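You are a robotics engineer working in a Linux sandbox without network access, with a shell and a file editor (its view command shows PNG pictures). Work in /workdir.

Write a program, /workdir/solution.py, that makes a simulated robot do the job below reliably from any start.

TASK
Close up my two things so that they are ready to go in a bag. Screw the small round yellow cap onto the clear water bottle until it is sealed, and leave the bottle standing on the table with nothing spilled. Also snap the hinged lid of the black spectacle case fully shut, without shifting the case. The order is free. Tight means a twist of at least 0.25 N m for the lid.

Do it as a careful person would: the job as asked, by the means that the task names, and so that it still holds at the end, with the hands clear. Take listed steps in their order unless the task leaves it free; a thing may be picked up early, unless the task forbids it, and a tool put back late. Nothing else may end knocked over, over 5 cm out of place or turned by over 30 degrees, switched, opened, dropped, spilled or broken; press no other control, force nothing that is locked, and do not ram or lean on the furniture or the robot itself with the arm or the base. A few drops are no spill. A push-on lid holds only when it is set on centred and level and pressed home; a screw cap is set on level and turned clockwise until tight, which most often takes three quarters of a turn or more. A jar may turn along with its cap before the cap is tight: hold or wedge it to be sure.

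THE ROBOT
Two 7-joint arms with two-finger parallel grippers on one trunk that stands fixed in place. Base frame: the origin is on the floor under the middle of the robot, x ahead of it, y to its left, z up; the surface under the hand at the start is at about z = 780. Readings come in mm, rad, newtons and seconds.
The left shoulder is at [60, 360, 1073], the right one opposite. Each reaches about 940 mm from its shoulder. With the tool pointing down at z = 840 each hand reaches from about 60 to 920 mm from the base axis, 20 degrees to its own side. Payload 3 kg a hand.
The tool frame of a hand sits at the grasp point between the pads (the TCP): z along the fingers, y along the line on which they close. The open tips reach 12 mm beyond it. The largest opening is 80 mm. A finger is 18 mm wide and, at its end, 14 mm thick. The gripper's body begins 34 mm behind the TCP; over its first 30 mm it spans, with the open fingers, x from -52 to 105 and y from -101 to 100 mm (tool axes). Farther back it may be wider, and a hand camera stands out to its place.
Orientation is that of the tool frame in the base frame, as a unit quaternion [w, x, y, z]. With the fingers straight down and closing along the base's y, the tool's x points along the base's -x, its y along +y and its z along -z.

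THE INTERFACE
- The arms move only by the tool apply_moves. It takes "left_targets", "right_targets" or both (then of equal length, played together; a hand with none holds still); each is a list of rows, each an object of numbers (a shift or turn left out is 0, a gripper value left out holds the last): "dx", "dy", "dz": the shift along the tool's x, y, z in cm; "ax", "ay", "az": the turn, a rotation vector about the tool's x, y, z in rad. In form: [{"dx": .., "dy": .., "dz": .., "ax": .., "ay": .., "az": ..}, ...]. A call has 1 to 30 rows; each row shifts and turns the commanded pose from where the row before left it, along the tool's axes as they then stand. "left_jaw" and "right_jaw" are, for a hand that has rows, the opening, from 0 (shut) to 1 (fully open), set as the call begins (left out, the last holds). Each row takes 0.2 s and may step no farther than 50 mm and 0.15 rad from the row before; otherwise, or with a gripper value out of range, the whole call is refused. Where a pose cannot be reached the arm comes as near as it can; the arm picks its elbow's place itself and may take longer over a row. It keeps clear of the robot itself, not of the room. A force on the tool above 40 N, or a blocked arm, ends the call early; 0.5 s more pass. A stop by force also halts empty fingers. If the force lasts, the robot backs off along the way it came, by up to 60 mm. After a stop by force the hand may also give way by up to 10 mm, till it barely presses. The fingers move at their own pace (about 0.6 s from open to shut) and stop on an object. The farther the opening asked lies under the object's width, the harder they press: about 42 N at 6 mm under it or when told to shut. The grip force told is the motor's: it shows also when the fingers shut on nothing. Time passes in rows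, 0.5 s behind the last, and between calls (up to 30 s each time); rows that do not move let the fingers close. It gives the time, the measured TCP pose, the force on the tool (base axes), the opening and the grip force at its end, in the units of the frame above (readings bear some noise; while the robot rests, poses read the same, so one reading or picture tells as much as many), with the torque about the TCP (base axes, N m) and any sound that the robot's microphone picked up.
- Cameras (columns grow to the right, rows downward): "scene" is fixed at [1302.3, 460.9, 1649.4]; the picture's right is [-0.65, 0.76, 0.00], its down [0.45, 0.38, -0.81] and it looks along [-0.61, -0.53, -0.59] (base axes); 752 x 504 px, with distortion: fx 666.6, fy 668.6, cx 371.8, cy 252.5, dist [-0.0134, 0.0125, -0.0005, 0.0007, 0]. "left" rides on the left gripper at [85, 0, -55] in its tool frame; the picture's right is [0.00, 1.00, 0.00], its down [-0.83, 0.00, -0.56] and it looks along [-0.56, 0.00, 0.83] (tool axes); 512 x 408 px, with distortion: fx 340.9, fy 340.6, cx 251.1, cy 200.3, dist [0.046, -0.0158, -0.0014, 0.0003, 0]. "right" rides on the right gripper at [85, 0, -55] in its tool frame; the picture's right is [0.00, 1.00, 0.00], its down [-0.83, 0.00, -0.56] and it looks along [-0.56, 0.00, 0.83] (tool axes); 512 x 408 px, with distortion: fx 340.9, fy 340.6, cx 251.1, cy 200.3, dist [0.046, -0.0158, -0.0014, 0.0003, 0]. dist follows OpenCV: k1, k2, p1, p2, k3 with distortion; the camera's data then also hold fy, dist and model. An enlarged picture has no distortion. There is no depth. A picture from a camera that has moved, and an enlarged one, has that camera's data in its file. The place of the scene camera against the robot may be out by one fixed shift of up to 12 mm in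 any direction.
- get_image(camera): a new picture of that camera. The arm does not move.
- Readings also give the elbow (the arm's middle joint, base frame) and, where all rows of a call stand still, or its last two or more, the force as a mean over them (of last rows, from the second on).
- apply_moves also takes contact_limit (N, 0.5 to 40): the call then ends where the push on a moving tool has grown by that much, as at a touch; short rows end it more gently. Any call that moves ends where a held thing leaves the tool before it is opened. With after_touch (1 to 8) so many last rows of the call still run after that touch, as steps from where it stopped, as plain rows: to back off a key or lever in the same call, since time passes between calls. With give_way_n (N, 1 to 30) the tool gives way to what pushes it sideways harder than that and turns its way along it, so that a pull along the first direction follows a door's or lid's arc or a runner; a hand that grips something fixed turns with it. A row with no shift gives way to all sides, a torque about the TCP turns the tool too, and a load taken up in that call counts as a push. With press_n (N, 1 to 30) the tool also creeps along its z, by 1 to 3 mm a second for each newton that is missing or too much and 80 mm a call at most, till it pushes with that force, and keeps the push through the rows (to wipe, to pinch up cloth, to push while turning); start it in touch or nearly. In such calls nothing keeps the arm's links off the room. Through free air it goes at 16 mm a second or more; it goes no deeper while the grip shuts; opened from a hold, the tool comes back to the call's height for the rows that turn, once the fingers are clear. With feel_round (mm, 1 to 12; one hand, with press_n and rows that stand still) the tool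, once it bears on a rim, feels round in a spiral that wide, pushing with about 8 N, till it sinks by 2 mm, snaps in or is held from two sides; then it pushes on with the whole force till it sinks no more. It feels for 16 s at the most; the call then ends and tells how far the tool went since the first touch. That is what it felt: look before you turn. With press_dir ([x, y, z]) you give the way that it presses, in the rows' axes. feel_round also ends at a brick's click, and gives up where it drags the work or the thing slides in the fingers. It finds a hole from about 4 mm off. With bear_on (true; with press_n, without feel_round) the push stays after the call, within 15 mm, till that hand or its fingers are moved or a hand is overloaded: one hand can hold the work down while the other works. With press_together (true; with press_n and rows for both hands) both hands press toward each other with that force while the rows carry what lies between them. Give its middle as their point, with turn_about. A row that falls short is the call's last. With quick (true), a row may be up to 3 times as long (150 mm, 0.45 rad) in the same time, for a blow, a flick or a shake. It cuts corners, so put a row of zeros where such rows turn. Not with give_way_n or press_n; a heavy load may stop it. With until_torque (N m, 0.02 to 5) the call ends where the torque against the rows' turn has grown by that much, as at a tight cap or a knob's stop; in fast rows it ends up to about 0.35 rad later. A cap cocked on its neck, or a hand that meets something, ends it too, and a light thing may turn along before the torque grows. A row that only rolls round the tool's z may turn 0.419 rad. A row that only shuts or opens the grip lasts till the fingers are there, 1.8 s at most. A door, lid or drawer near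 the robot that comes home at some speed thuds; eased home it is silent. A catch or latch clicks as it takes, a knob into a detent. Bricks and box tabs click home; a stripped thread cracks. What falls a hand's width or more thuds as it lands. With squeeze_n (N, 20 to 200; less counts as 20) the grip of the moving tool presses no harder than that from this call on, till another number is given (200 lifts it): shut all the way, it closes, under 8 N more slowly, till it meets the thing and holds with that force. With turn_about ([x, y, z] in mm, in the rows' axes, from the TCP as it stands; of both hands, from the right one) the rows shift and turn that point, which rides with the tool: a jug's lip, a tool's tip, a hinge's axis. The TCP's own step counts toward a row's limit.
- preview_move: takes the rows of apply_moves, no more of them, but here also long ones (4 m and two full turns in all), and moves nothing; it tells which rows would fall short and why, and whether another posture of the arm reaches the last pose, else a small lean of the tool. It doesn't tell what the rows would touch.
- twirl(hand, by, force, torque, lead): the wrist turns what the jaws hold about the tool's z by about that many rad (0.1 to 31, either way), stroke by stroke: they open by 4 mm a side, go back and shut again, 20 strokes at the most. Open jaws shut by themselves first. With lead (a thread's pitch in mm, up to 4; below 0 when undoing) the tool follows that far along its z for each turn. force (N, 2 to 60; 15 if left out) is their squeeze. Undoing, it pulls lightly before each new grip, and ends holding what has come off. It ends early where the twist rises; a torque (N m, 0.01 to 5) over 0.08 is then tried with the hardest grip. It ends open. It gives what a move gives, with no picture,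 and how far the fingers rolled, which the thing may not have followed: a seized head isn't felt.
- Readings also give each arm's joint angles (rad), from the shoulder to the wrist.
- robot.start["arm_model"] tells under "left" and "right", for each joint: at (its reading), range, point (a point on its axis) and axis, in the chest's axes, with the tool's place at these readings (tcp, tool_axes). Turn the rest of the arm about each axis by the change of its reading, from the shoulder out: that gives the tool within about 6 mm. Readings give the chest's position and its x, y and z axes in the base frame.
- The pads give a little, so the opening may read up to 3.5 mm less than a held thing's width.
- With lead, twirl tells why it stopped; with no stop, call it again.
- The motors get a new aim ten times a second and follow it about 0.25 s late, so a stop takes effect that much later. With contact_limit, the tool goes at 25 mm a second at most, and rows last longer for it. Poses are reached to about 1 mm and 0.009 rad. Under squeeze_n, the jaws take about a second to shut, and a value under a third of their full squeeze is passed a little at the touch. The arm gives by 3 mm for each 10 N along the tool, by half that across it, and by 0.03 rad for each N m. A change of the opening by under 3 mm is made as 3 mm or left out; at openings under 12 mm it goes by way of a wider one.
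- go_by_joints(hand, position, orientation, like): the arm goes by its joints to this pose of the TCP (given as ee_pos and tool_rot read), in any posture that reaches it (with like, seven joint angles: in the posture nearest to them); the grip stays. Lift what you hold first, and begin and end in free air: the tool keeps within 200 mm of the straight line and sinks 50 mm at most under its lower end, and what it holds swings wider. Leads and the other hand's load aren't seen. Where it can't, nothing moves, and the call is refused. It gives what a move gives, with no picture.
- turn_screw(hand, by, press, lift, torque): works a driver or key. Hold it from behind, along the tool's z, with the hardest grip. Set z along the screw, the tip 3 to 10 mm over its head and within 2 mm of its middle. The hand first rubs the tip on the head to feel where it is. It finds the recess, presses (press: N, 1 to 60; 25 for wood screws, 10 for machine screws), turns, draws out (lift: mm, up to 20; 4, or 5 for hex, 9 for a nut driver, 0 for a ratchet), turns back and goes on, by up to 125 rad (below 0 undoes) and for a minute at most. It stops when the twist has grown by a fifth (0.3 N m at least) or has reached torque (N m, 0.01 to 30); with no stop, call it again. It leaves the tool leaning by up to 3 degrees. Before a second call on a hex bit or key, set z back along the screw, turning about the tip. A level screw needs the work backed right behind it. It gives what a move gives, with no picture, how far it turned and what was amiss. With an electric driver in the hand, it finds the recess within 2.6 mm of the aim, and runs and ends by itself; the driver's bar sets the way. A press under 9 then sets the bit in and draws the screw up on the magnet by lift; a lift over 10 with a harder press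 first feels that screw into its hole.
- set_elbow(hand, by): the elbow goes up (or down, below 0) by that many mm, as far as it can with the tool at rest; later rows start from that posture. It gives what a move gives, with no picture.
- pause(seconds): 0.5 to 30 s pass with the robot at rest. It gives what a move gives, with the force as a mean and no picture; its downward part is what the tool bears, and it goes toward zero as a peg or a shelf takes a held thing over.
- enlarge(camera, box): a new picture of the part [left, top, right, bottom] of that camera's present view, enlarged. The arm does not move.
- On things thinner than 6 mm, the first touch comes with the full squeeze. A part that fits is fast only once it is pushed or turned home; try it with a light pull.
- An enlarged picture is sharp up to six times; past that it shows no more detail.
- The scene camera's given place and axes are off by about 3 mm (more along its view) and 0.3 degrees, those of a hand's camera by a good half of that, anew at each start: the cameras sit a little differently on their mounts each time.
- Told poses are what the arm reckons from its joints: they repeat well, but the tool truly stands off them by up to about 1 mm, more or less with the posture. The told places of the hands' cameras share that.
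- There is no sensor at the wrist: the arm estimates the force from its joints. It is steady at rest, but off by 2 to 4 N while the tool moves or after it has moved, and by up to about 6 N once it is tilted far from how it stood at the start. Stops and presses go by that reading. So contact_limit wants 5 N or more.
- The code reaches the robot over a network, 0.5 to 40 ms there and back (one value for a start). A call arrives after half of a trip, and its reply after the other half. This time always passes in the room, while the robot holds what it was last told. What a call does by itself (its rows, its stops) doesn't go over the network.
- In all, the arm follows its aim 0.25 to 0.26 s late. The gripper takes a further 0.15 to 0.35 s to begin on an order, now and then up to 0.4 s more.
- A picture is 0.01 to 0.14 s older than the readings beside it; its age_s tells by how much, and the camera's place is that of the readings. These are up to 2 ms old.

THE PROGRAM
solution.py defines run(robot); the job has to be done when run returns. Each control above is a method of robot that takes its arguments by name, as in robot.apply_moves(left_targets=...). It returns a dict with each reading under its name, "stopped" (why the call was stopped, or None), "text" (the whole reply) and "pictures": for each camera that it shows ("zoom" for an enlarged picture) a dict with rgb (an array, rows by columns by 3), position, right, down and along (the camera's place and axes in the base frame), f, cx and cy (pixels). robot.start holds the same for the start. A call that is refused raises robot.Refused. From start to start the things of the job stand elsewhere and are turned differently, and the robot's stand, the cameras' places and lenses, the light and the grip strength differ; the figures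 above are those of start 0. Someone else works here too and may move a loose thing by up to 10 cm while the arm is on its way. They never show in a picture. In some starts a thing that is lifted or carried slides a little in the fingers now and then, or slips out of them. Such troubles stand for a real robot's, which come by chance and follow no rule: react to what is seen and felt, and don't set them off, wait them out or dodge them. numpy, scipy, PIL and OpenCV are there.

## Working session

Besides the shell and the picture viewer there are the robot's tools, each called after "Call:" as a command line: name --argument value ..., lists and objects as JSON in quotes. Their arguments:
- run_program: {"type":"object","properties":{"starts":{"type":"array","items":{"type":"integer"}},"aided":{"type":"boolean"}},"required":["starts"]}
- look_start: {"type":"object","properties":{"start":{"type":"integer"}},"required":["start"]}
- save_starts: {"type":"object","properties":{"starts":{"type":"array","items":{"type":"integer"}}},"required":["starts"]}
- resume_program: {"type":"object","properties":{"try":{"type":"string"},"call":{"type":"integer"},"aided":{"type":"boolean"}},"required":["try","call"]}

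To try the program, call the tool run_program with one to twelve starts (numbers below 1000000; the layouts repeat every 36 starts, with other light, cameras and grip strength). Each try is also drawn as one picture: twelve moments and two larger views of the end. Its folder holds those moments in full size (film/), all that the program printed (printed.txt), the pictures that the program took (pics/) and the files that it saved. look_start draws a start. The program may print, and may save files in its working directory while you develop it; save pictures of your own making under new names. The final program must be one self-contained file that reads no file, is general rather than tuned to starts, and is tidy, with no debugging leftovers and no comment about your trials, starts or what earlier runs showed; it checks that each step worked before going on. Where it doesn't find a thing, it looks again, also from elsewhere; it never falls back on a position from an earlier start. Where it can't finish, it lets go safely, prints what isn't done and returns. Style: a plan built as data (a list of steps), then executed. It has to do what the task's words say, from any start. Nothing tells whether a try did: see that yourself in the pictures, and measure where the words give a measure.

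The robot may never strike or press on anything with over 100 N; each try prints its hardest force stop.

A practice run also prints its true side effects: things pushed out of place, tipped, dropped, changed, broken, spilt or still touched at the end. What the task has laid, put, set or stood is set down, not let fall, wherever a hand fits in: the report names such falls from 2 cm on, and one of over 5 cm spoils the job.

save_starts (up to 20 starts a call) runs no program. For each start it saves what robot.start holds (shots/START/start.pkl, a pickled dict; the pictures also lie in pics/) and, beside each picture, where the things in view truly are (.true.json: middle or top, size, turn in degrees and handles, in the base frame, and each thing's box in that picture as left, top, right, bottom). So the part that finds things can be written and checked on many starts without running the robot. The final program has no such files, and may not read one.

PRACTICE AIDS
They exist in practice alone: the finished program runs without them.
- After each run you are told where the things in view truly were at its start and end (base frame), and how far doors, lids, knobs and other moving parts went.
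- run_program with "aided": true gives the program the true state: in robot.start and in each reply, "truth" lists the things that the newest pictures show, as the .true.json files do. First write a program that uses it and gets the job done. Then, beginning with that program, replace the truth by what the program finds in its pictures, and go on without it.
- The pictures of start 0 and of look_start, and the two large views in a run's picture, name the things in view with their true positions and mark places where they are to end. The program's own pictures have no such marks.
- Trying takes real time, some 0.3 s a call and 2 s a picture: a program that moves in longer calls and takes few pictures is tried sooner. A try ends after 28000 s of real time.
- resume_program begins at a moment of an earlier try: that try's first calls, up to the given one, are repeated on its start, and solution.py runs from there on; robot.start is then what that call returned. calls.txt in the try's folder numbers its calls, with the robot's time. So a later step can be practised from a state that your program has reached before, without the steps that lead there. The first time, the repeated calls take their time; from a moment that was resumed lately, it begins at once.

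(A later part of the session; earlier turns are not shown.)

```bash
cd /workdir; cat > tab.py <<'E'
import pickle,json,numpy as np
from PIL import Image
for i in range(36):
    s=pickle.load(open(f'shots/{i}/start.pkl','rb'))
    T={}
    for c in ['scene','left','right']:
        for t in json.load(open(f'shots/{i}/pics/000_{c}.true.json'))['things']: T[t['name']]=t
    print(i,'L',s['left_ee_pos'],'R',s['right_ee_pos'],'chest',s['chest position'],'cam',s['pictures']['scene']['position'], s['arm_model']['left']['point'][0])
    for n,t in T.items():
        print('    ',{k:v for k,v in t.items() if k not in('box','moves','tilt')})
for k in range(4):
    im=Image.new('RGB',(752*3,504*3))
    for j in range(9):
        s=pickle.load(open(f'shots/{k*9+j}/start.pkl','rb'))
        im.paste(Image.fromarray(s['pictures']['scene']['rgb']),(752*(j%3),504*(j//3)))
    im.save(f'm{k}.png')
E
python3 tab.py
```

```text
0 L [652.4, 165.5, 1137.0] R [536.7, -401.5, 1170.8] chest [0.1, 0.1, 1073.0] cam [1302.3  460.9 1649.4] [60.0, 360.0, 0.0]
     {'name': 'water bottle', 'centre': [740.0, -298.0, 886.0], 'size': [64.0, 64.0, 213.0], 'yaw': -172.0, 'foot_top_z': [780.0, 993.0]}
     {'name': 'spectacle case lid', 'centre': [765.0, 44.0, 848.0], 'handles': [[762.0, 44.0, 898.0]], 'axis': [0.0, 1.0, 0.0], 'pivot': [741.0, 44.0, 801.0], 'now': 100.0, 'shut_open': [0.0, 100.0]}
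     {'name': 'spectacle case', 'centre': [690.0, 44.0, 790.0], 'size': [165.0, 100.0, 21.0], 'yaw': -90.0, 'foot_top_z': [780.0, 801.0]}
1 L [520.1, 232.6, 1174.7] R [536.2, -148.3, 1129.3] chest [-0.0, 0.1, 1073.1] cam [ 552.4 -647.3 1877.3] [60.0, 360.0, 0.0]
     {'name': 'water bottle', 'centre': [865.0, -58.0, 886.0], 'size': [64.0, 64.0, 213.0], 'yaw': -62.0, 'foot_top_z': [780.0, 993.0]}
     {'name': 'spectacle case lid', 'centre': [866.0, 200.0, 848.0], 'handles': [[863.0, 200.0, 898.0]], 'axis': [0.0, 1.0, 0.0], 'pivot': [842.0, 200.0, 801.0], 'now': 100.0, 'shut_open': [0.0, 100.0]}
     {'name': 'lid', 'centre': [791.0, -50.0, 786.0], 'size': [32.0, 32.0, 13.0], 'yaw': -90.0, 'foot_top_z': [780.0, 793.0]}
2 L [453.1, 339.1, 1171.9] R [473.0, -108.3, 1231.2] chest [0.1, -0.1, 1073.0] cam [ 372.8  624.4 1583.9] [60.0, 360.0, 0.0]
     {'name': 'water bottle', 'centre': [905.0, -88.0, 886.0], 'size': [64.0, 64.0, 213.0], 'yaw': -102.0, 'foot_top_z': [780.0, 993.0]}
     {'name': 'spectacle case lid', 'centre': [765.0, 283.0, 848.0], 'handles': [[762.0, 283.0, 898.0]], 'axis': [0.0, 1.0, 0.0], 'pivot': [741.0, 283.0, 801.0], 'now': 100.0, 'shut_open': [0.0, 100.0]}
3 L [474.3, 228.3, 1215.8] R [571.6, -214.7, 1212.6] chest [-0.0, 0.2, 1073.1] cam [ -34.6  736.3 1681.5] [60.0, 360.0, 0.0]
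     {'name': 'water bottle', 'centre': [811.0, 118.0, 886.0], 'size': [64.0, 64.0, 213.0], 'yaw': -82.0, 'foot_top_z': [780.0, 993.0]}
     {'name': 'spectacle case lid', 'centre': [631.0, 100.0, 848.0], 'handles': [[628.0, 100.0, 898.0]], 'axis': [0.0, 1.0, 0.0], 'pivot': [607.0, 100.0, 801.0], 'now': 100.0, 'shut_open': [0.0, 100.0]}
     {'name': 'spray bottle trigger', 'centre': [917.0, -216.0, 1005.0], 'handles': [[915.0, -209.0, 1000.0]], 'axis': [-0.94, -0.34, 0.0], 'pivot': [919.0, -220.0, 1028.0], 'now': -0.0, 'shut_open': [0.0, 20.0]}
     {'name': 'lid', 'centre': [556.0, -150.0, 786.0], 'size': [32.0, 32.0, 13.0], 'yaw': -90.0, 'foot_top_z': [780.0, 793.0]}
     {'name': 'kitchen scale tare button', 'centre': [644.0, -375.0, 799.0], 'handles': [[644.0, -375.0, 801.0]], 'axis': [0.0, 0.0, -1.0], 'now': -0.0, 'shut_open': [0.0, 2.0]}
4 L [495.1, 252.1, 1207.9] R [629.2, -302.4, 1172.8] chest [-0.2, 0.0, 1073.1] cam [1274.   -40.9 1584. ] [60.0, 360.0, 0.0]
     {'name': 'water bottle', 'centre': [874.0, -7.0, 886.0], 'size': [64.0, 64.0, 213.0], 'yaw': 93.0, 'foot_top_z': [780.0, 993.0]}
     {'name': 'spectacle case lid', 'centre': [815.0, 34.0, 848.0], 'handles': [[812.0, 34.0, 898.0]], 'axis': [0.0, 1.0, 0.0], 'pivot': [791.0, 34.0, 801.0], 'now': 100.0, 'shut_open': [0.0, 100.0]}
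     {'name': 'lid', 'centre': [740.0, -216.0, 786.0], 'size': [32.0, 32.0, 13.0], 'yaw': -90.0, 'foot_top_z': [780.0, 793.0]}
5 L [561.7, 400.0, 1150.2] R [552.6, -89.0, 1171.9] chest [-0.1, -0.1, 1072.9] cam [1069.3  252.1 1645.3] [60.0, 360.0, 0.0]
     {'name': 'water bottle', 'centre': [872.0, 143.0, 886.0], 'size': [64.0, 64.0, 213.0], 'yaw': 133.0, 'foot_top_z': [780.0, 993.0]}
     {'name': 'spectacle case lid', 'centre': [765.0, 299.0, 848.0], 'handles': [[762.0, 299.0, 898.0]], 'axis': [0.0, 1.0, 0.0], 'pivot': [741.0, 299.0, 801.0], 'now': 100.0, 'shut_open': [0.0, 100.0]}
     {'name': 'spectacle case', 'centre': [690.0, 299.0, 790.0], 'size': [165.0, 100.0, 21.0], 'yaw': -90.0, 'foot_top_z': [780.0, 801.0]}
     {'name': 'lid', 'centre': [690.0, 49.0, 786.0], 'size': [32.0, 32.0, 13.0], 'yaw': -90.0, 'foot_top_z': [780.0, 793.0]}
6 L [598.0, 283.1, 1219.3] R [496.7, -156.4, 1196.1] chest [-0.0, 0.0, 1073.0] cam [1085.8  564.1 1421.3] [60.0, 360.0, 0.0]
     {'name': 'water bottle', 'centre': [856.0, -35.0, 886.0], 'size': [64.0, 64.0, 213.0], 'yaw': 135.0, 'foot_top_z': [780.0, 993.0]}
     {'name': 'spectacle case lid', 'centre': [804.0, 200.0, 848.0], 'handles': [[801.0, 200.0, 898.0]], 'axis': [0.0, 1.0, 0.0], 'pivot': [780.0, 200.0, 801.0], 'now': 100.0, 'shut_open': [0.0, 100.0]}
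7 L [566.5, 397.0, 1180.7] R [630.6, -137.7, 1138.3] chest [0.0, 0.0, 1072.8] cam [1326.4  445.7 1889.2] [60.0, 360.0, 0.0]
     {'name': 'water bottle', 'centre': [790.0, 130.0, 886.0], 'size': [64.0, 64.0, 213.0], 'yaw': -177.0, 'foot_top_z': [780.0, 993.0]}
     {'name': 'spectacle case lid', 'centre': [865.0, 261.0, 848.0], 'handles': [[862.0, 261.0, 898.0]], 'axis': [0.0, 1.0, 0.0], 'pivot': [841.0, 261.0, 801.0], 'now': 100.0, 'shut_open': [0.0, 100.0]}
     {'name': 'lid', 'centre': [790.0, 11.0, 786.0], 'size': [32.0, 32.0, 13.0], 'yaw': -90.0, 'foot_top_z': [780.0, 793.0]}
8 L [505.2, 351.1, 1219.5] R [535.8, -106.8, 1148.3] chest [0.1, 0.0, 1072.9] cam [ 514.1  677.6 1577. ] [60.0, 360.0, 0.0]
     {'name': 'water bottle', 'centre': [942.0, 115.0, 886.0], 'size': [64.0, 64.0, 213.0], 'yaw': -141.0, 'foot_top_z': [780.0, 993.0]}
     {'name': 'spectacle case lid', 'centre': [815.0, 258.0, 848.0], 'handles': [[812.0, 258.0, 898.0]], 'axis': [0.0, 1.0, 0.0], 'pivot': [791.0, 258.0, 801.0], 'now': 100.0, 'shut_open': [0.0, 100.0]}
     {'name': 'lid', 'centre': [740.0, 8.0, 786.0], 'size': [32.0, 32.0, 13.0], 'yaw': -90.0, 'foot_top_z': [780.0, 793.0]}
9 L [508.0, 327.9, 1189.3] R [595.3, -57.4, 1181.9] chest [-0.0, 0.1, 1072.9] cam [ 146.3  520.5 1524.3] [60.0, 360.0, 0.0]
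     {'name': 'water bottle', 'centre': [616.0, 81.0, 886.0], 'size': [64.0, 64.0, 213.0], 'yaw': -115.0, 'foot_top_z': [780.0, 993.0]}
     {'name': 'spectacle case lid', 'centre': [765.0, 266.0, 848.0], 'handles': [[762.0, 266.0, 898.0]], 'axis': [0.0, 1.0, 0.0], 'pivot': [741.0, 266.0, 801.0], 'now': 100.0, 'shut_open': [0.0, 100.0]}
     {'name': 'lid', 'centre': [690.0, 16.0, 786.0], 'size': [32.0, 32.0, 13.0], 'yaw': -90.0, 'foot_top_z': [780.0, 793.0]}
     {'name': 'spectacle case', 'centre': [690.0, 266.0, 790.0], 'size': [165.0, 100.0, 21.0], 'yaw': -90.0, 'foot_top_z': [780.0, 801.0]}
10 L [599.9, 294.5, 1195.1] R [588.4, -274.5, 1163.2] chest [-0.1, 0.1, 1073.1] cam [1282.5  434.7 1816. ] [60.0, 360.0, 0.0]
     {'name': 'water bottle', 'centre': [649.0, -143.0, 886.0], 'size': [64.0, 64.0, 213.0], 'yaw': 94.0, 'foot_top_z': [780.0, 993.0]}
     {'name': 'spectacle case lid', 'centre': [815.0, 102.0, 848.0], 'handles': [[812.0, 102.0, 898.0]], 'axis': [0.0, 1.0, 0.0], 'pivot': [791.0, 102.0, 801.0], 'now': 100.0, 'shut_open': [0.0, 100.0]}
     {'name': 'lid', 'centre': [740.0, -148.0, 786.0], 'size': [32.0, 32.0, 13.0], 'yaw': -90.0, 'foot_top_z': [780.0, 793.0]}
11 L [427.6, 289.9, 1161.5] R [576.3, -104.4, 1221.5] chest [-0.0, -0.1, 1073.1] cam [1182.3  253.5 1447.1] [60.0, 360.0, 0.0]
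     {'name': 'water bottle', 'centre': [708.0, 29.0, 886.0], 'size': [64.0, 64.0, 213.0], 'yaw': 140.0, 'foot_top_z': [780.0, 993.0]}
     {'name': 'spectacle case lid', 'centre': [780.0, 200.0, 848.0], 'handles': [[777.0, 200.0, 898.0]], 'axis': [0.0, 1.0, 0.0], 'pivot': [756.0, 200.0, 801.0], 'now': 100.0, 'shut_open': [0.0, 100.0]}
12 L [652.4, 118.5, 1187.2] R [459.2, -283.8, 1134.5] chest [-0.2, -0.0, 1073.1] cam [1094.2 -522.2 1403.6] [60.0, 360.0, 0.0]
     {'name': 'water bottle', 'centre': [810.0, -200.0, 886.0], 'size': [64.0, 64.0, 213.0], 'yaw': 2.0, 'foot_top_z': [780.0, 993.0]}
     {'name': 'spectacle case lid', 'centre': [815.0, 7.0, 848.0], 'handles': [[812.0, 7.0, 898.0]], 'axis': [0.0, 1.0, 0.0], 'pivot': [791.0, 7.0, 801.0], 'now': 100.0, 'shut_open': [0.0, 100.0]}
     {'name': 'spectacle case', 'centre': [740.0, 7.0, 790.0], 'size': [165.0, 100.0, 21.0], 'yaw': -90.0, 'foot_top_z': [780.0, 801.0]}
     {'name': 'lid', 'centre': [740.0, -243.0, 786.0], 'size': [32.0, 32.0, 13.0], 'yaw': -90.0, 'foot_top_z': [780.0, 793.0]}
13 L [560.7, 347.1, 1126.4] R [610.7, -164.3, 1131.9] chest [-0.1, 0.1, 1073.1] cam [1250.  -101.9 1532.3] [60.0, 360.0, 0.0]
     {'name': 'water bottle', 'centre': [905.0, 9.0, 886.0], 'size': [64.0, 64.0, 213.0], 'yaw': 25.0, 'foot_top_z': [780.0, 993.0]}
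     {'name': 'spectacle case lid', 'centre': [857.0, 200.0, 848.0], 'handles': [[854.0, 200.0, 898.0]], 'axis': [0.0, 1.0, 0.0], 'pivot': [833.0, 200.0, 801.0], 'now': 100.0, 'shut_open': [0.0, 100.0]}
     {'name': 'lid', 'centre': [782.0, -50.0, 786.0], 'size': [32.0, 32.0, 13.0], 'yaw': -90.0, 'foot_top_z': [780.0, 793.0]}
     {'name': 'spectacle case', 'centre': [782.0, 200.0, 790.0], 'size': [165.0, 100.0, 21.0], 'yaw': -90.0, 'foot_top_z': [780.0, 801.0]}
14 L [485.7, 240.5, 1197.7] R [511.9, -161.3, 1160.3] chest [0.0, 0.0, 1073.0] cam [ 588.   678.9 1407.4] [60.0, 360.0, 0.0]
     {'name': 'water bottle', 'centre': [848.0, 118.0, 886.0], 'size': [64.0, 64.0, 213.0], 'yaw': -170.0, 'foot_top_z': [780.0, 993.0]}
     {'name': 'spectacle case lid', 'centre': [765.0, 151.0, 848.0], 'handles': [[762.0, 151.0, 898.0]], 'axis': [0.0, 1.0, 0.0], 'pivot': [741.0, 151.0, 801.0], 'now': 100.0, 'shut_open': [0.0, 100.0]}
     {'name': 'lid', 'centre': [690.0, -99.0, 786.0], 'size': [32.0, 32.0, 13.0], 'yaw': -90.0, 'foot_top_z': [780.0, 793.0]}
15 L [606.2, 252.9, 1124.8] R [598.7, -227.4, 1135.6] chest [-0.0, 0.1, 1073.2] cam [1230.   -98.  1447.1] [60.0, 360.0, 0.0]
     {'name': 'water bottle', 'centre': [839.0, -18.0, 886.0], 'size': [64.0, 64.0, 213.0], 'yaw': 101.0, 'foot_top_z': [780.0, 993.0]}
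     {'name': 'spectacle case lid', 'centre': [765.0, 100.0, 848.0], 'handles': [[762.0, 100.0, 898.0]], 'axis': [0.0, 1.0, 0.0], 'pivot': [741.0, 100.0, 801.0], 'now': 100.0, 'shut_open': [0.0, 100.0]}
     {'name': 'lid', 'centre': [690.0, -150.0, 786.0], 'size': [32.0, 32.0, 13.0], 'yaw': -90.0, 'foot_top_z': [780.0, 793.0]}
     {'name': 'spectacle case', 'centre': [690.0, 100.0, 790.0], 'size': [165.0, 100.0, 21.0], 'yaw': -90.0, 'foot_top_z': [780.0, 801.0]}
16 L [445.6, 298.9, 1213.6] R [580.8, -143.3, 1177.7] chest [-0.0, -0.0, 1073.1] cam [ -98.   721.9 1638.2] [60.0, 360.0, 0.0]
     {'name': 'water bottle', 'centre': [621.0, 82.0, 886.0], 'size': [64.0, 64.0, 213.0], 'yaw': -86.0, 'foot_top_z': [780.0, 993.0]}
     {'name': 'spectacle case lid', 'centre': [765.0, 223.0, 848.0], 'handles': [[762.0, 223.0, 898.0]], 'axis': [0.0, 1.0, 0.0], 'pivot': [741.0, 223.0, 801.0], 'now': 100.0, 'shut_open': [0.0, 100.0]}
     {'name': 'lid', 'centre': [690.0, -27.0, 786.0], 'size': [32.0, 32.0, 13.0], 'yaw': -90.0, 'foot_top_z': [780.0, 793.0]}
17 L [583.2, 335.6, 1230.8] R [551.5, -147.1, 1168.8] chest [0.2, 0.1, 1073.1] cam [ 714.7 -512.2 1537.3] [60.0, 360.0, 0.0]
     {'name': 'water bottle', 'centre': [943.0, 171.0, 886.0], 'size': [64.0, 64.0, 213.0], 'yaw': -48.0, 'foot_top_z': [780.0, 993.0]}
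     {'name': 'spectacle case lid', 'centre': [865.0, 220.0, 848.0], 'handles': [[862.0, 220.0, 898.0]], 'axis': [0.0, 1.0, 0.0], 'pivot': [841.0, 220.0, 801.0], 'now': 100.0, 'shut_open': [0.0, 100.0]}
18 L [620.4, 236.5, 1163.2] R [604.3, -185.9, 1134.5] chest [0.1, -0.1, 1073.0] cam [ 226.3  875.9 1612.6] [60.0, 360.0, 0.0]
     {'name': 'water bottle', 'centre': [776.0, -205.0, 886.0], 'size': [64.0, 64.0, 213.0], 'yaw': -96.0, 'foot_top_z': [780.0, 993.0]}
     {'name': 'spectacle case lid', 'centre': [815.0, 187.0, 848.0], 'handles': [[812.0, 187.0, 898.0]], 'axis': [0.0, 1.0, 0.0], 'pivot': [791.0, 187.0, 801.0], 'now': 100.0, 'shut_open': [0.0, 100.0]}
     {'name': 'lid', 'centre': [740.0, -63.0, 786.0], 'size': [32.0, 32.0, 13.0], 'yaw': -90.0, 'foot_top_z': [780.0, 793.0]}
     {'name': 'spectacle case', 'centre': [740.0, 187.0, 790.0], 'size': [165.0, 100.0, 21.0], 'yaw': -90.0, 'foot_top_z': [780.0, 801.0]}
19 L [484.0, 237.8, 1172.4] R [561.3, -243.9, 1205.9] chest [-0.1, 0.0, 1073.0] cam [1126.  -155.9 1630.5] [60.0, 360.0, 0.0]
     {'name': 'water bottle', 'centre': [885.0, 117.0, 886.0], 'size': [64.0, 64.0, 213.0], 'yaw': 126.0, 'foot_top_z': [780.0, 993.0]}
     {'name': 'spectacle case lid', 'centre': [765.0, 87.0, 848.0], 'handles': [[762.0, 87.0, 898.0]], 'axis': [0.0, 1.0, 0.0], 'pivot': [741.0, 87.0, 801.0], 'now': 100.0, 'shut_open': [0.0, 100.0]}
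     {'name': 'lid', 'centre': [690.0, -163.0, 786.0], 'size': [32.0, 32.0, 13.0], 'yaw': -90.0, 'foot_top_z': [780.0, 793.0]}
20 L [485.4, 396.9, 1165.3] R [601.1, -57.9, 1229.8] chest [-0.0, -0.1, 1073.1] cam [1204.6  673.7 1791. ] [60.0, 360.0, 0.0]
     {'name': 'water bottle', 'centre': [626.0, 56.0, 886.0], 'size': [64.0, 64.0, 213.0], 'yaw': -4.0, 'foot_top_z': [780.0, 993.0]}
     {'name': 'spectacle case lid', 'centre': [765.0, 314.0, 848.0], 'handles': [[762.0, 314.0, 898.0]], 'axis': [0.0, 1.0, 0.0], 'pivot': [741.0, 314.0, 801.0], 'now': 100.0, 'shut_open': [0.0, 100.0]}
     {'name': 'spectacle case', 'centre': [690.0, 314.0, 790.0], 'size': [165.0, 100.0, 21.0], 'yaw': -90.0, 'foot_top_z': [780.0, 801.0]}
21 L [486.8, 231.4, 1189.2] R [649.5, -220.8, 1228.8] chest [0.2, -0.0, 1073.0] cam [ 414.9 -629.9 1464.6] [60.0, 360.0, 0.0]
     {'name': 'water bottle', 'centre': [705.0, -121.0, 886.0], 'size': [64.0, 64.0, 213.0], 'yaw': -77.0, 'foot_top_z': [780.0, 993.0]}
     {'name': 'spectacle case lid', 'centre': [815.0, 245.0, 848.0], 'handles': [[812.0, 245.0, 898.0]], 'axis': [0.0, 1.0, 0.0], 'pivot': [791.0, 245.0, 801.0], 'now': 100.0, 'shut_open': [0.0, 100.0]}
22 L [572.0, 322.6, 1151.9] R [468.7, -124.1, 1215.3] chest [-0.0, -0.2, 1072.9] cam [1031.3  595.8 1426.9] [60.0, 360.0, 0.0]
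     {'name': 'water bottle', 'centre': [795.0, 17.0, 886.0], 'size': [64.0, 64.0, 213.0], 'yaw': 84.0, 'foot_top_z': [780.0, 993.0]}
     {'name': 'spectacle case lid', 'centre': [765.0, 247.0, 848.0], 'handles': [[762.0, 247.0, 898.0]], 'axis': [0.0, 1.0, 0.0], 'pivot': [741.0, 247.0, 801.0], 'now': 100.0, 'shut_open': [0.0, 100.0]}
     {'name': 'spectacle case', 'centre': [690.0, 247.0, 790.0], 'size': [165.0, 100.0, 21.0], 'yaw': -90.0, 'foot_top_z': [780.0, 801.0]}
23 L [567.7, 112.3, 1188.8] R [589.6, -328.6, 1124.9] chest [0.0, 0.0, 1073.1] cam [1135.4  176.8 1498.4] [60.0, 360.0, 0.0]
     {'name': 'water bottle', 'centre': [631.0, -152.0, 886.0], 'size': [64.0, 64.0, 213.0], 'yaw': -8.0, 'foot_top_z': [780.0, 993.0]}
     {'name': 'spectacle case lid', 'centre': [815.0, 19.0, 848.0], 'handles': [[812.0, 19.0, 898.0]], 'axis': [0.0, 1.0, 0.0], 'pivot': [791.0, 19.0, 801.0], 'now': 100.0, 'shut_open': [0.0, 100.0]}
     {'name': 'lid', 'centre': [740.0, -231.0, 786.0], 'size': [32.0, 32.0, 13.0], 'yaw': -90.0, 'foot_top_z': [780.0, 793.0]}
     {'name': 'spectacle case', 'centre': [740.0, 19.0, 790.0], 'size': [165.0, 100.0, 21.0], 'yaw': -90.0, 'foot_top_z': [780.0, 801.0]}
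     {'name': 'kitchen scale tare button', 'centre': [894.0, -375.0, 799.0], 'handles': [[894.0, -375.0, 801.0]], 'axis': [0.0, 0.0, -1.0], 'now': -0.0, 'shut_open': [0.0, 2.0]}
24 L [447.4, 432.3, 1217.7] R [641.8, -107.4, 1178.8] chest [0.1, 0.1, 1072.9] cam [1093.7  639.5 1426.5] [60.0, 360.0, 0.0]
     {'name': 'water bottle', 'centre': [749.0, 25.0, 886.0], 'size': [64.0, 64.0, 213.0], 'yaw': -171.0, 'foot_top_z': [780.0, 993.0]}
     {'name': 'spectacle case lid', 'centre': [765.0, 352.0, 848.0], 'handles': [[762.0, 352.0, 898.0]], 'axis': [0.0, 1.0, 0.0], 'pivot': [741.0, 352.0, 801.0], 'now': 100.0, 'shut_open': [0.0, 100.0]}
     {'name': 'lid', 'centre': [690.0, 102.0, 786.0], 'size': [32.0, 32.0, 13.0], 'yaw': -90.0, 'foot_top_z': [780.0, 793.0]}
25 L [418.7, 353.8, 1156.4] R [648.6, -176.7, 1132.7] chest [0.2, -0.0, 1072.8] cam [ 106.2  672.  1185.9] [60.0, 360.0, 0.0]
     {'name': 'water bottle', 'centre': [775.0, -43.0, 886.0], 'size': [64.0, 64.0, 213.0], 'yaw': -86.0, 'foot_top_z': [780.0, 993.0]}
     {'name': 'spectacle case lid', 'centre': [765.0, 306.0, 848.0], 'handles': [[762.0, 306.0, 898.0]], 'axis': [0.0, 1.0, 0.0], 'pivot': [741.0, 306.0, 801.0], 'now': 100.0, 'shut_open': [0.0, 100.0]}
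     {'name': 'kitchen scale tare button', 'centre': [844.0, -275.0, 799.0], 'handles': [[844.0, -275.0, 801.0]], 'axis': [0.0, 0.0, -1.0], 'now': -0.0, 'shut_open': [0.0, 2.0]}
     {'name': 'lid', 'centre': [690.0, 56.0, 786.0], 'size': [32.0, 32.0, 13.0], 'yaw': -90.0, 'foot_top_z': [780.0, 793.0]}
     {'name': 'kitchen scale', 'centre': [930.0, -220.0, 789.0], 'size': [170.0, 220.0, 18.0], 'yaw': -90.0, 'foot_top_z': [780.0, 798.0]}
26 L [527.3, 271.7, 1203.6] R [578.1, -160.0, 1205.4] chest [-0.1, -0.1, 1073.2] cam [1057.1  404.5 1497.8] [60.0, 360.0, 0.0]
     {'name': 'water bottle', 'centre': [811.0, 105.0, 886.0], 'size': [64.0, 64.0, 213.0], 'yaw': -170.0, 'foot_top_z': [780.0, 993.0]}
     {'name': 'spectacle case lid', 'centre': [728.0, 150.0, 848.0], 'handles': [[725.0, 150.0, 898.0]], 'axis': [0.0, 1.0, 0.0], 'pivot': [704.0, 150.0, 801.0], 'now': 100.0, 'shut_open': [0.0, 100.0]}
     {'name': 'lid', 'centre': [653.0, -100.0, 786.0], 'size': [32.0, 32.0, 13.0], 'yaw': -90.0, 'foot_top_z': [780.0, 793.0]}
27 L [458.4, 238.4, 1223.2] R [522.2, -210.9, 1224.3] chest [-0.1, -0.1, 1072.9] cam [1294.7   43.6 1480.3] [60.0, 360.0, 0.0]
     {'name': 'water bottle', 'centre': [848.0, -52.0, 886.0], 'size': [64.0, 64.0, 213.0], 'yaw': -12.0, 'foot_top_z': [780.0, 993.0]}
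     {'name': 'spectacle case lid', 'centre': [781.0, 200.0, 848.0], 'handles': [[778.0, 200.0, 898.0]], 'axis': [0.0, 1.0, 0.0], 'pivot': [757.0, 200.0, 801.0], 'now': 100.0, 'shut_open': [0.0, 100.0]}
28 L [529.6, 242.6, 1142.9] R [521.9, -190.2, 1227.7] chest [0.0, -0.1, 1073.0] cam [ 616.8  498.2 1626.9] [60.0, 360.0, 0.0]
     {'name': 'water bottle', 'centre': [702.0, -6.0, 886.0], 'size': [64.0, 64.0, 213.0], 'yaw': -136.0, 'foot_top_z': [780.0, 993.0]}
     {'name': 'spectacle case lid', 'centre': [853.0, 150.0, 848.0], 'handles': [[850.0, 150.0, 898.0]], 'axis': [0.0, 1.0, 0.0], 'pivot': [829.0, 150.0, 801.0], 'now': 100.0, 'shut_open': [0.0, 100.0]}
     {'name': 'spectacle case', 'centre': [778.0, 150.0, 790.0], 'size': [165.0, 100.0, 21.0], 'yaw': -90.0, 'foot_top_z': [780.0, 801.0]}
29 L [554.2, 266.4, 1224.1] R [505.6, -129.7, 1231.7] chest [-0.1, 0.0, 1073.0] cam [ 163.8 -599.6 1207. ] [60.0, 360.0, 0.0]
     {'name': 'water bottle', 'centre': [865.0, -19.0, 886.0], 'size': [64.0, 64.0, 213.0], 'yaw': -30.0, 'foot_top_z': [780.0, 993.0]}
     {'name': 'spectacle case lid', 'centre': [615.0, 135.0, 848.0], 'handles': [[612.0, 135.0, 898.0]], 'axis': [0.0, 1.0, 0.0], 'pivot': [591.0, 135.0, 801.0], 'now': 100.0, 'shut_open': [0.0, 100.0]}
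     {'name': 'lid', 'centre': [540.0, -115.0, 786.0], 'size': [32.0, 32.0, 13.0], 'yaw': -90.0, 'foot_top_z': [780.0, 793.0]}
30 L [476.2, 279.0, 1136.1] R [541.0, -151.9, 1184.8] chest [-0.0, 0.1, 1072.9] cam [ 110.7 -802.4 1563.7] [60.0, 360.0, 0.0]
     {'name': 'water bottle', 'centre': [813.0, -21.0, 886.0], 'size': [64.0, 64.0, 213.0], 'yaw': -81.0, 'foot_top_z': [780.0, 993.0]}
     {'name': 'spectacle case lid', 'centre': [674.0, 200.0, 848.0], 'handles': [[671.0, 200.0, 898.0]], 'axis': [0.0, 1.0, 0.0], 'pivot': [650.0, 200.0, 801.0], 'now': 100.0, 'shut_open': [0.0, 100.0]}
     {'name': 'spectacle case', 'centre': [599.0, 200.0, 790.0], 'size': [165.0, 100.0, 21.0], 'yaw': -90.0, 'foot_top_z': [780.0, 801.0]}
     {'name': 'lid', 'centre': [599.0, -50.0, 786.0], 'size': [32.0, 32.0, 13.0], 'yaw': -90.0, 'foot_top_z': [780.0, 793.0]}
31 L [574.1, 340.4, 1213.1] R [481.0, -192.2, 1182.3] chest [0.0, -0.0, 1072.9] cam [ 538.9 -555.  1518.8] [60.0, 360.0, 0.0]
     {'name': 'water bottle', 'centre': [841.0, -160.0, 886.0], 'size': [64.0, 64.0, 213.0], 'yaw': -180.0, 'foot_top_z': [780.0, 993.0]}
     {'name': 'spectacle case lid', 'centre': [815.0, 185.0, 848.0], 'handles': [[812.0, 185.0, 898.0]], 'axis': [0.0, 1.0, 0.0], 'pivot': [791.0, 185.0, 801.0], 'now': 100.0, 'shut_open': [0.0, 100.0]}
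32 L [536.5, 204.8, 1156.0] R [542.3, -263.9, 1203.8] chest [0.0, -0.1, 1073.0] cam [ 536.7  557.1 1484.8] [60.0, 360.0, 0.0]
     {'name': 'water bottle', 'centre': [880.0, -14.0, 886.0], 'size': [64.0, 64.0, 213.0], 'yaw': 166.0, 'foot_top_z': [780.0, 993.0]}
     {'name': 'spectacle case lid', 'centre': [765.0, 31.0, 848.0], 'handles': [[762.0, 31.0, 898.0]], 'axis': [0.0, 1.0, 0.0], 'pivot': [741.0, 31.0, 801.0], 'now': 100.0, 'shut_open': [0.0, 100.0]}
     {'name': 'spectacle case', 'centre': [690.0, 31.0, 790.0], 'size': [165.0, 100.0, 21.0], 'yaw': -90.0, 'foot_top_z': [780.0, 801.0]}
     {'name': 'lid', 'centre': [690.0, -219.0, 786.0], 'size': [32.0, 32.0, 13.0], 'yaw': -90.0, 'foot_top_z': [780.0, 793.0]}
33 L [499.9, 337.1, 1147.8] R [525.8, -144.7, 1194.2] chest [-0.1, 0.0, 1073.0] cam [1173.6  199.5 1464.8] [60.0, 360.0, 0.0]
     {'name': 'water bottle', 'centre': [600.0, 6.0, 886.0], 'size': [64.0, 64.0, 213.0], 'yaw': 34.0, 'foot_top_z': [780.0, 993.0]}
     {'name': 'spectacle case lid', 'centre': [765.0, 224.0, 848.0], 'handles': [[762.0, 224.0, 898.0]], 'axis': [0.0, 1.0, 0.0], 'pivot': [741.0, 224.0, 801.0], 'now': 100.0, 'shut_open': [0.0, 100.0]}
     {'name': 'spectacle case', 'centre': [690.0, 224.0, 790.0], 'size': [165.0, 100.0, 21.0], 'yaw': -90.0, 'foot_top_z': [780.0, 801.0]}
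34 L [480.0, 341.9, 1179.7] R [655.1, -187.0, 1193.0] chest [-0.1, -0.0, 1073.0] cam [ 179.6  714.7 1189.1] [60.0, 360.0, 0.0]
     {'name': 'water bottle', 'centre': [632.0, 37.0, 886.0], 'size': [64.0, 64.0, 213.0], 'yaw': -91.0, 'foot_top_z': [780.0, 993.0]}
     {'name': 'spectacle case lid', 'centre': [815.0, 251.0, 848.0], 'handles': [[812.0, 251.0, 898.0]], 'axis': [0.0, 1.0, 0.0], 'pivot': [791.0, 251.0, 801.0], 'now': 100.0, 'shut_open': [0.0, 100.0]}
35 L [481.4, 284.3, 1151.1] R [584.3, -227.3, 1189.8] chest [-0.0, 0.0, 1073.0] cam [1134.9  487.9 1461. ] [60.0, 360.0, 0.0]
     {'name': 'water bottle', 'centre': [843.0, -95.0, 886.0], 'size': [64.0, 64.0, 213.0], 'yaw': 67.0, 'foot_top_z': [780.0, 993.0]}
     {'name': 'spectacle case lid', 'centre': [815.0, 260.0, 848.0], 'handles': [[812.0, 260.0, 898.0]], 'axis': [0.0, 1.0, 0.0], 'pivot': [791.0, 260.0, 801.0], 'now': 100.0, 'shut_open': [0.0, 100.0]}
     {'name': 'spectacle case', 'centre': [740.0, 260.0, 790.0], 'size': [165.0, 100.0, 21.0], 'yaw': -90.0, 'foot_top_z': [780.0, 801.0]}
```

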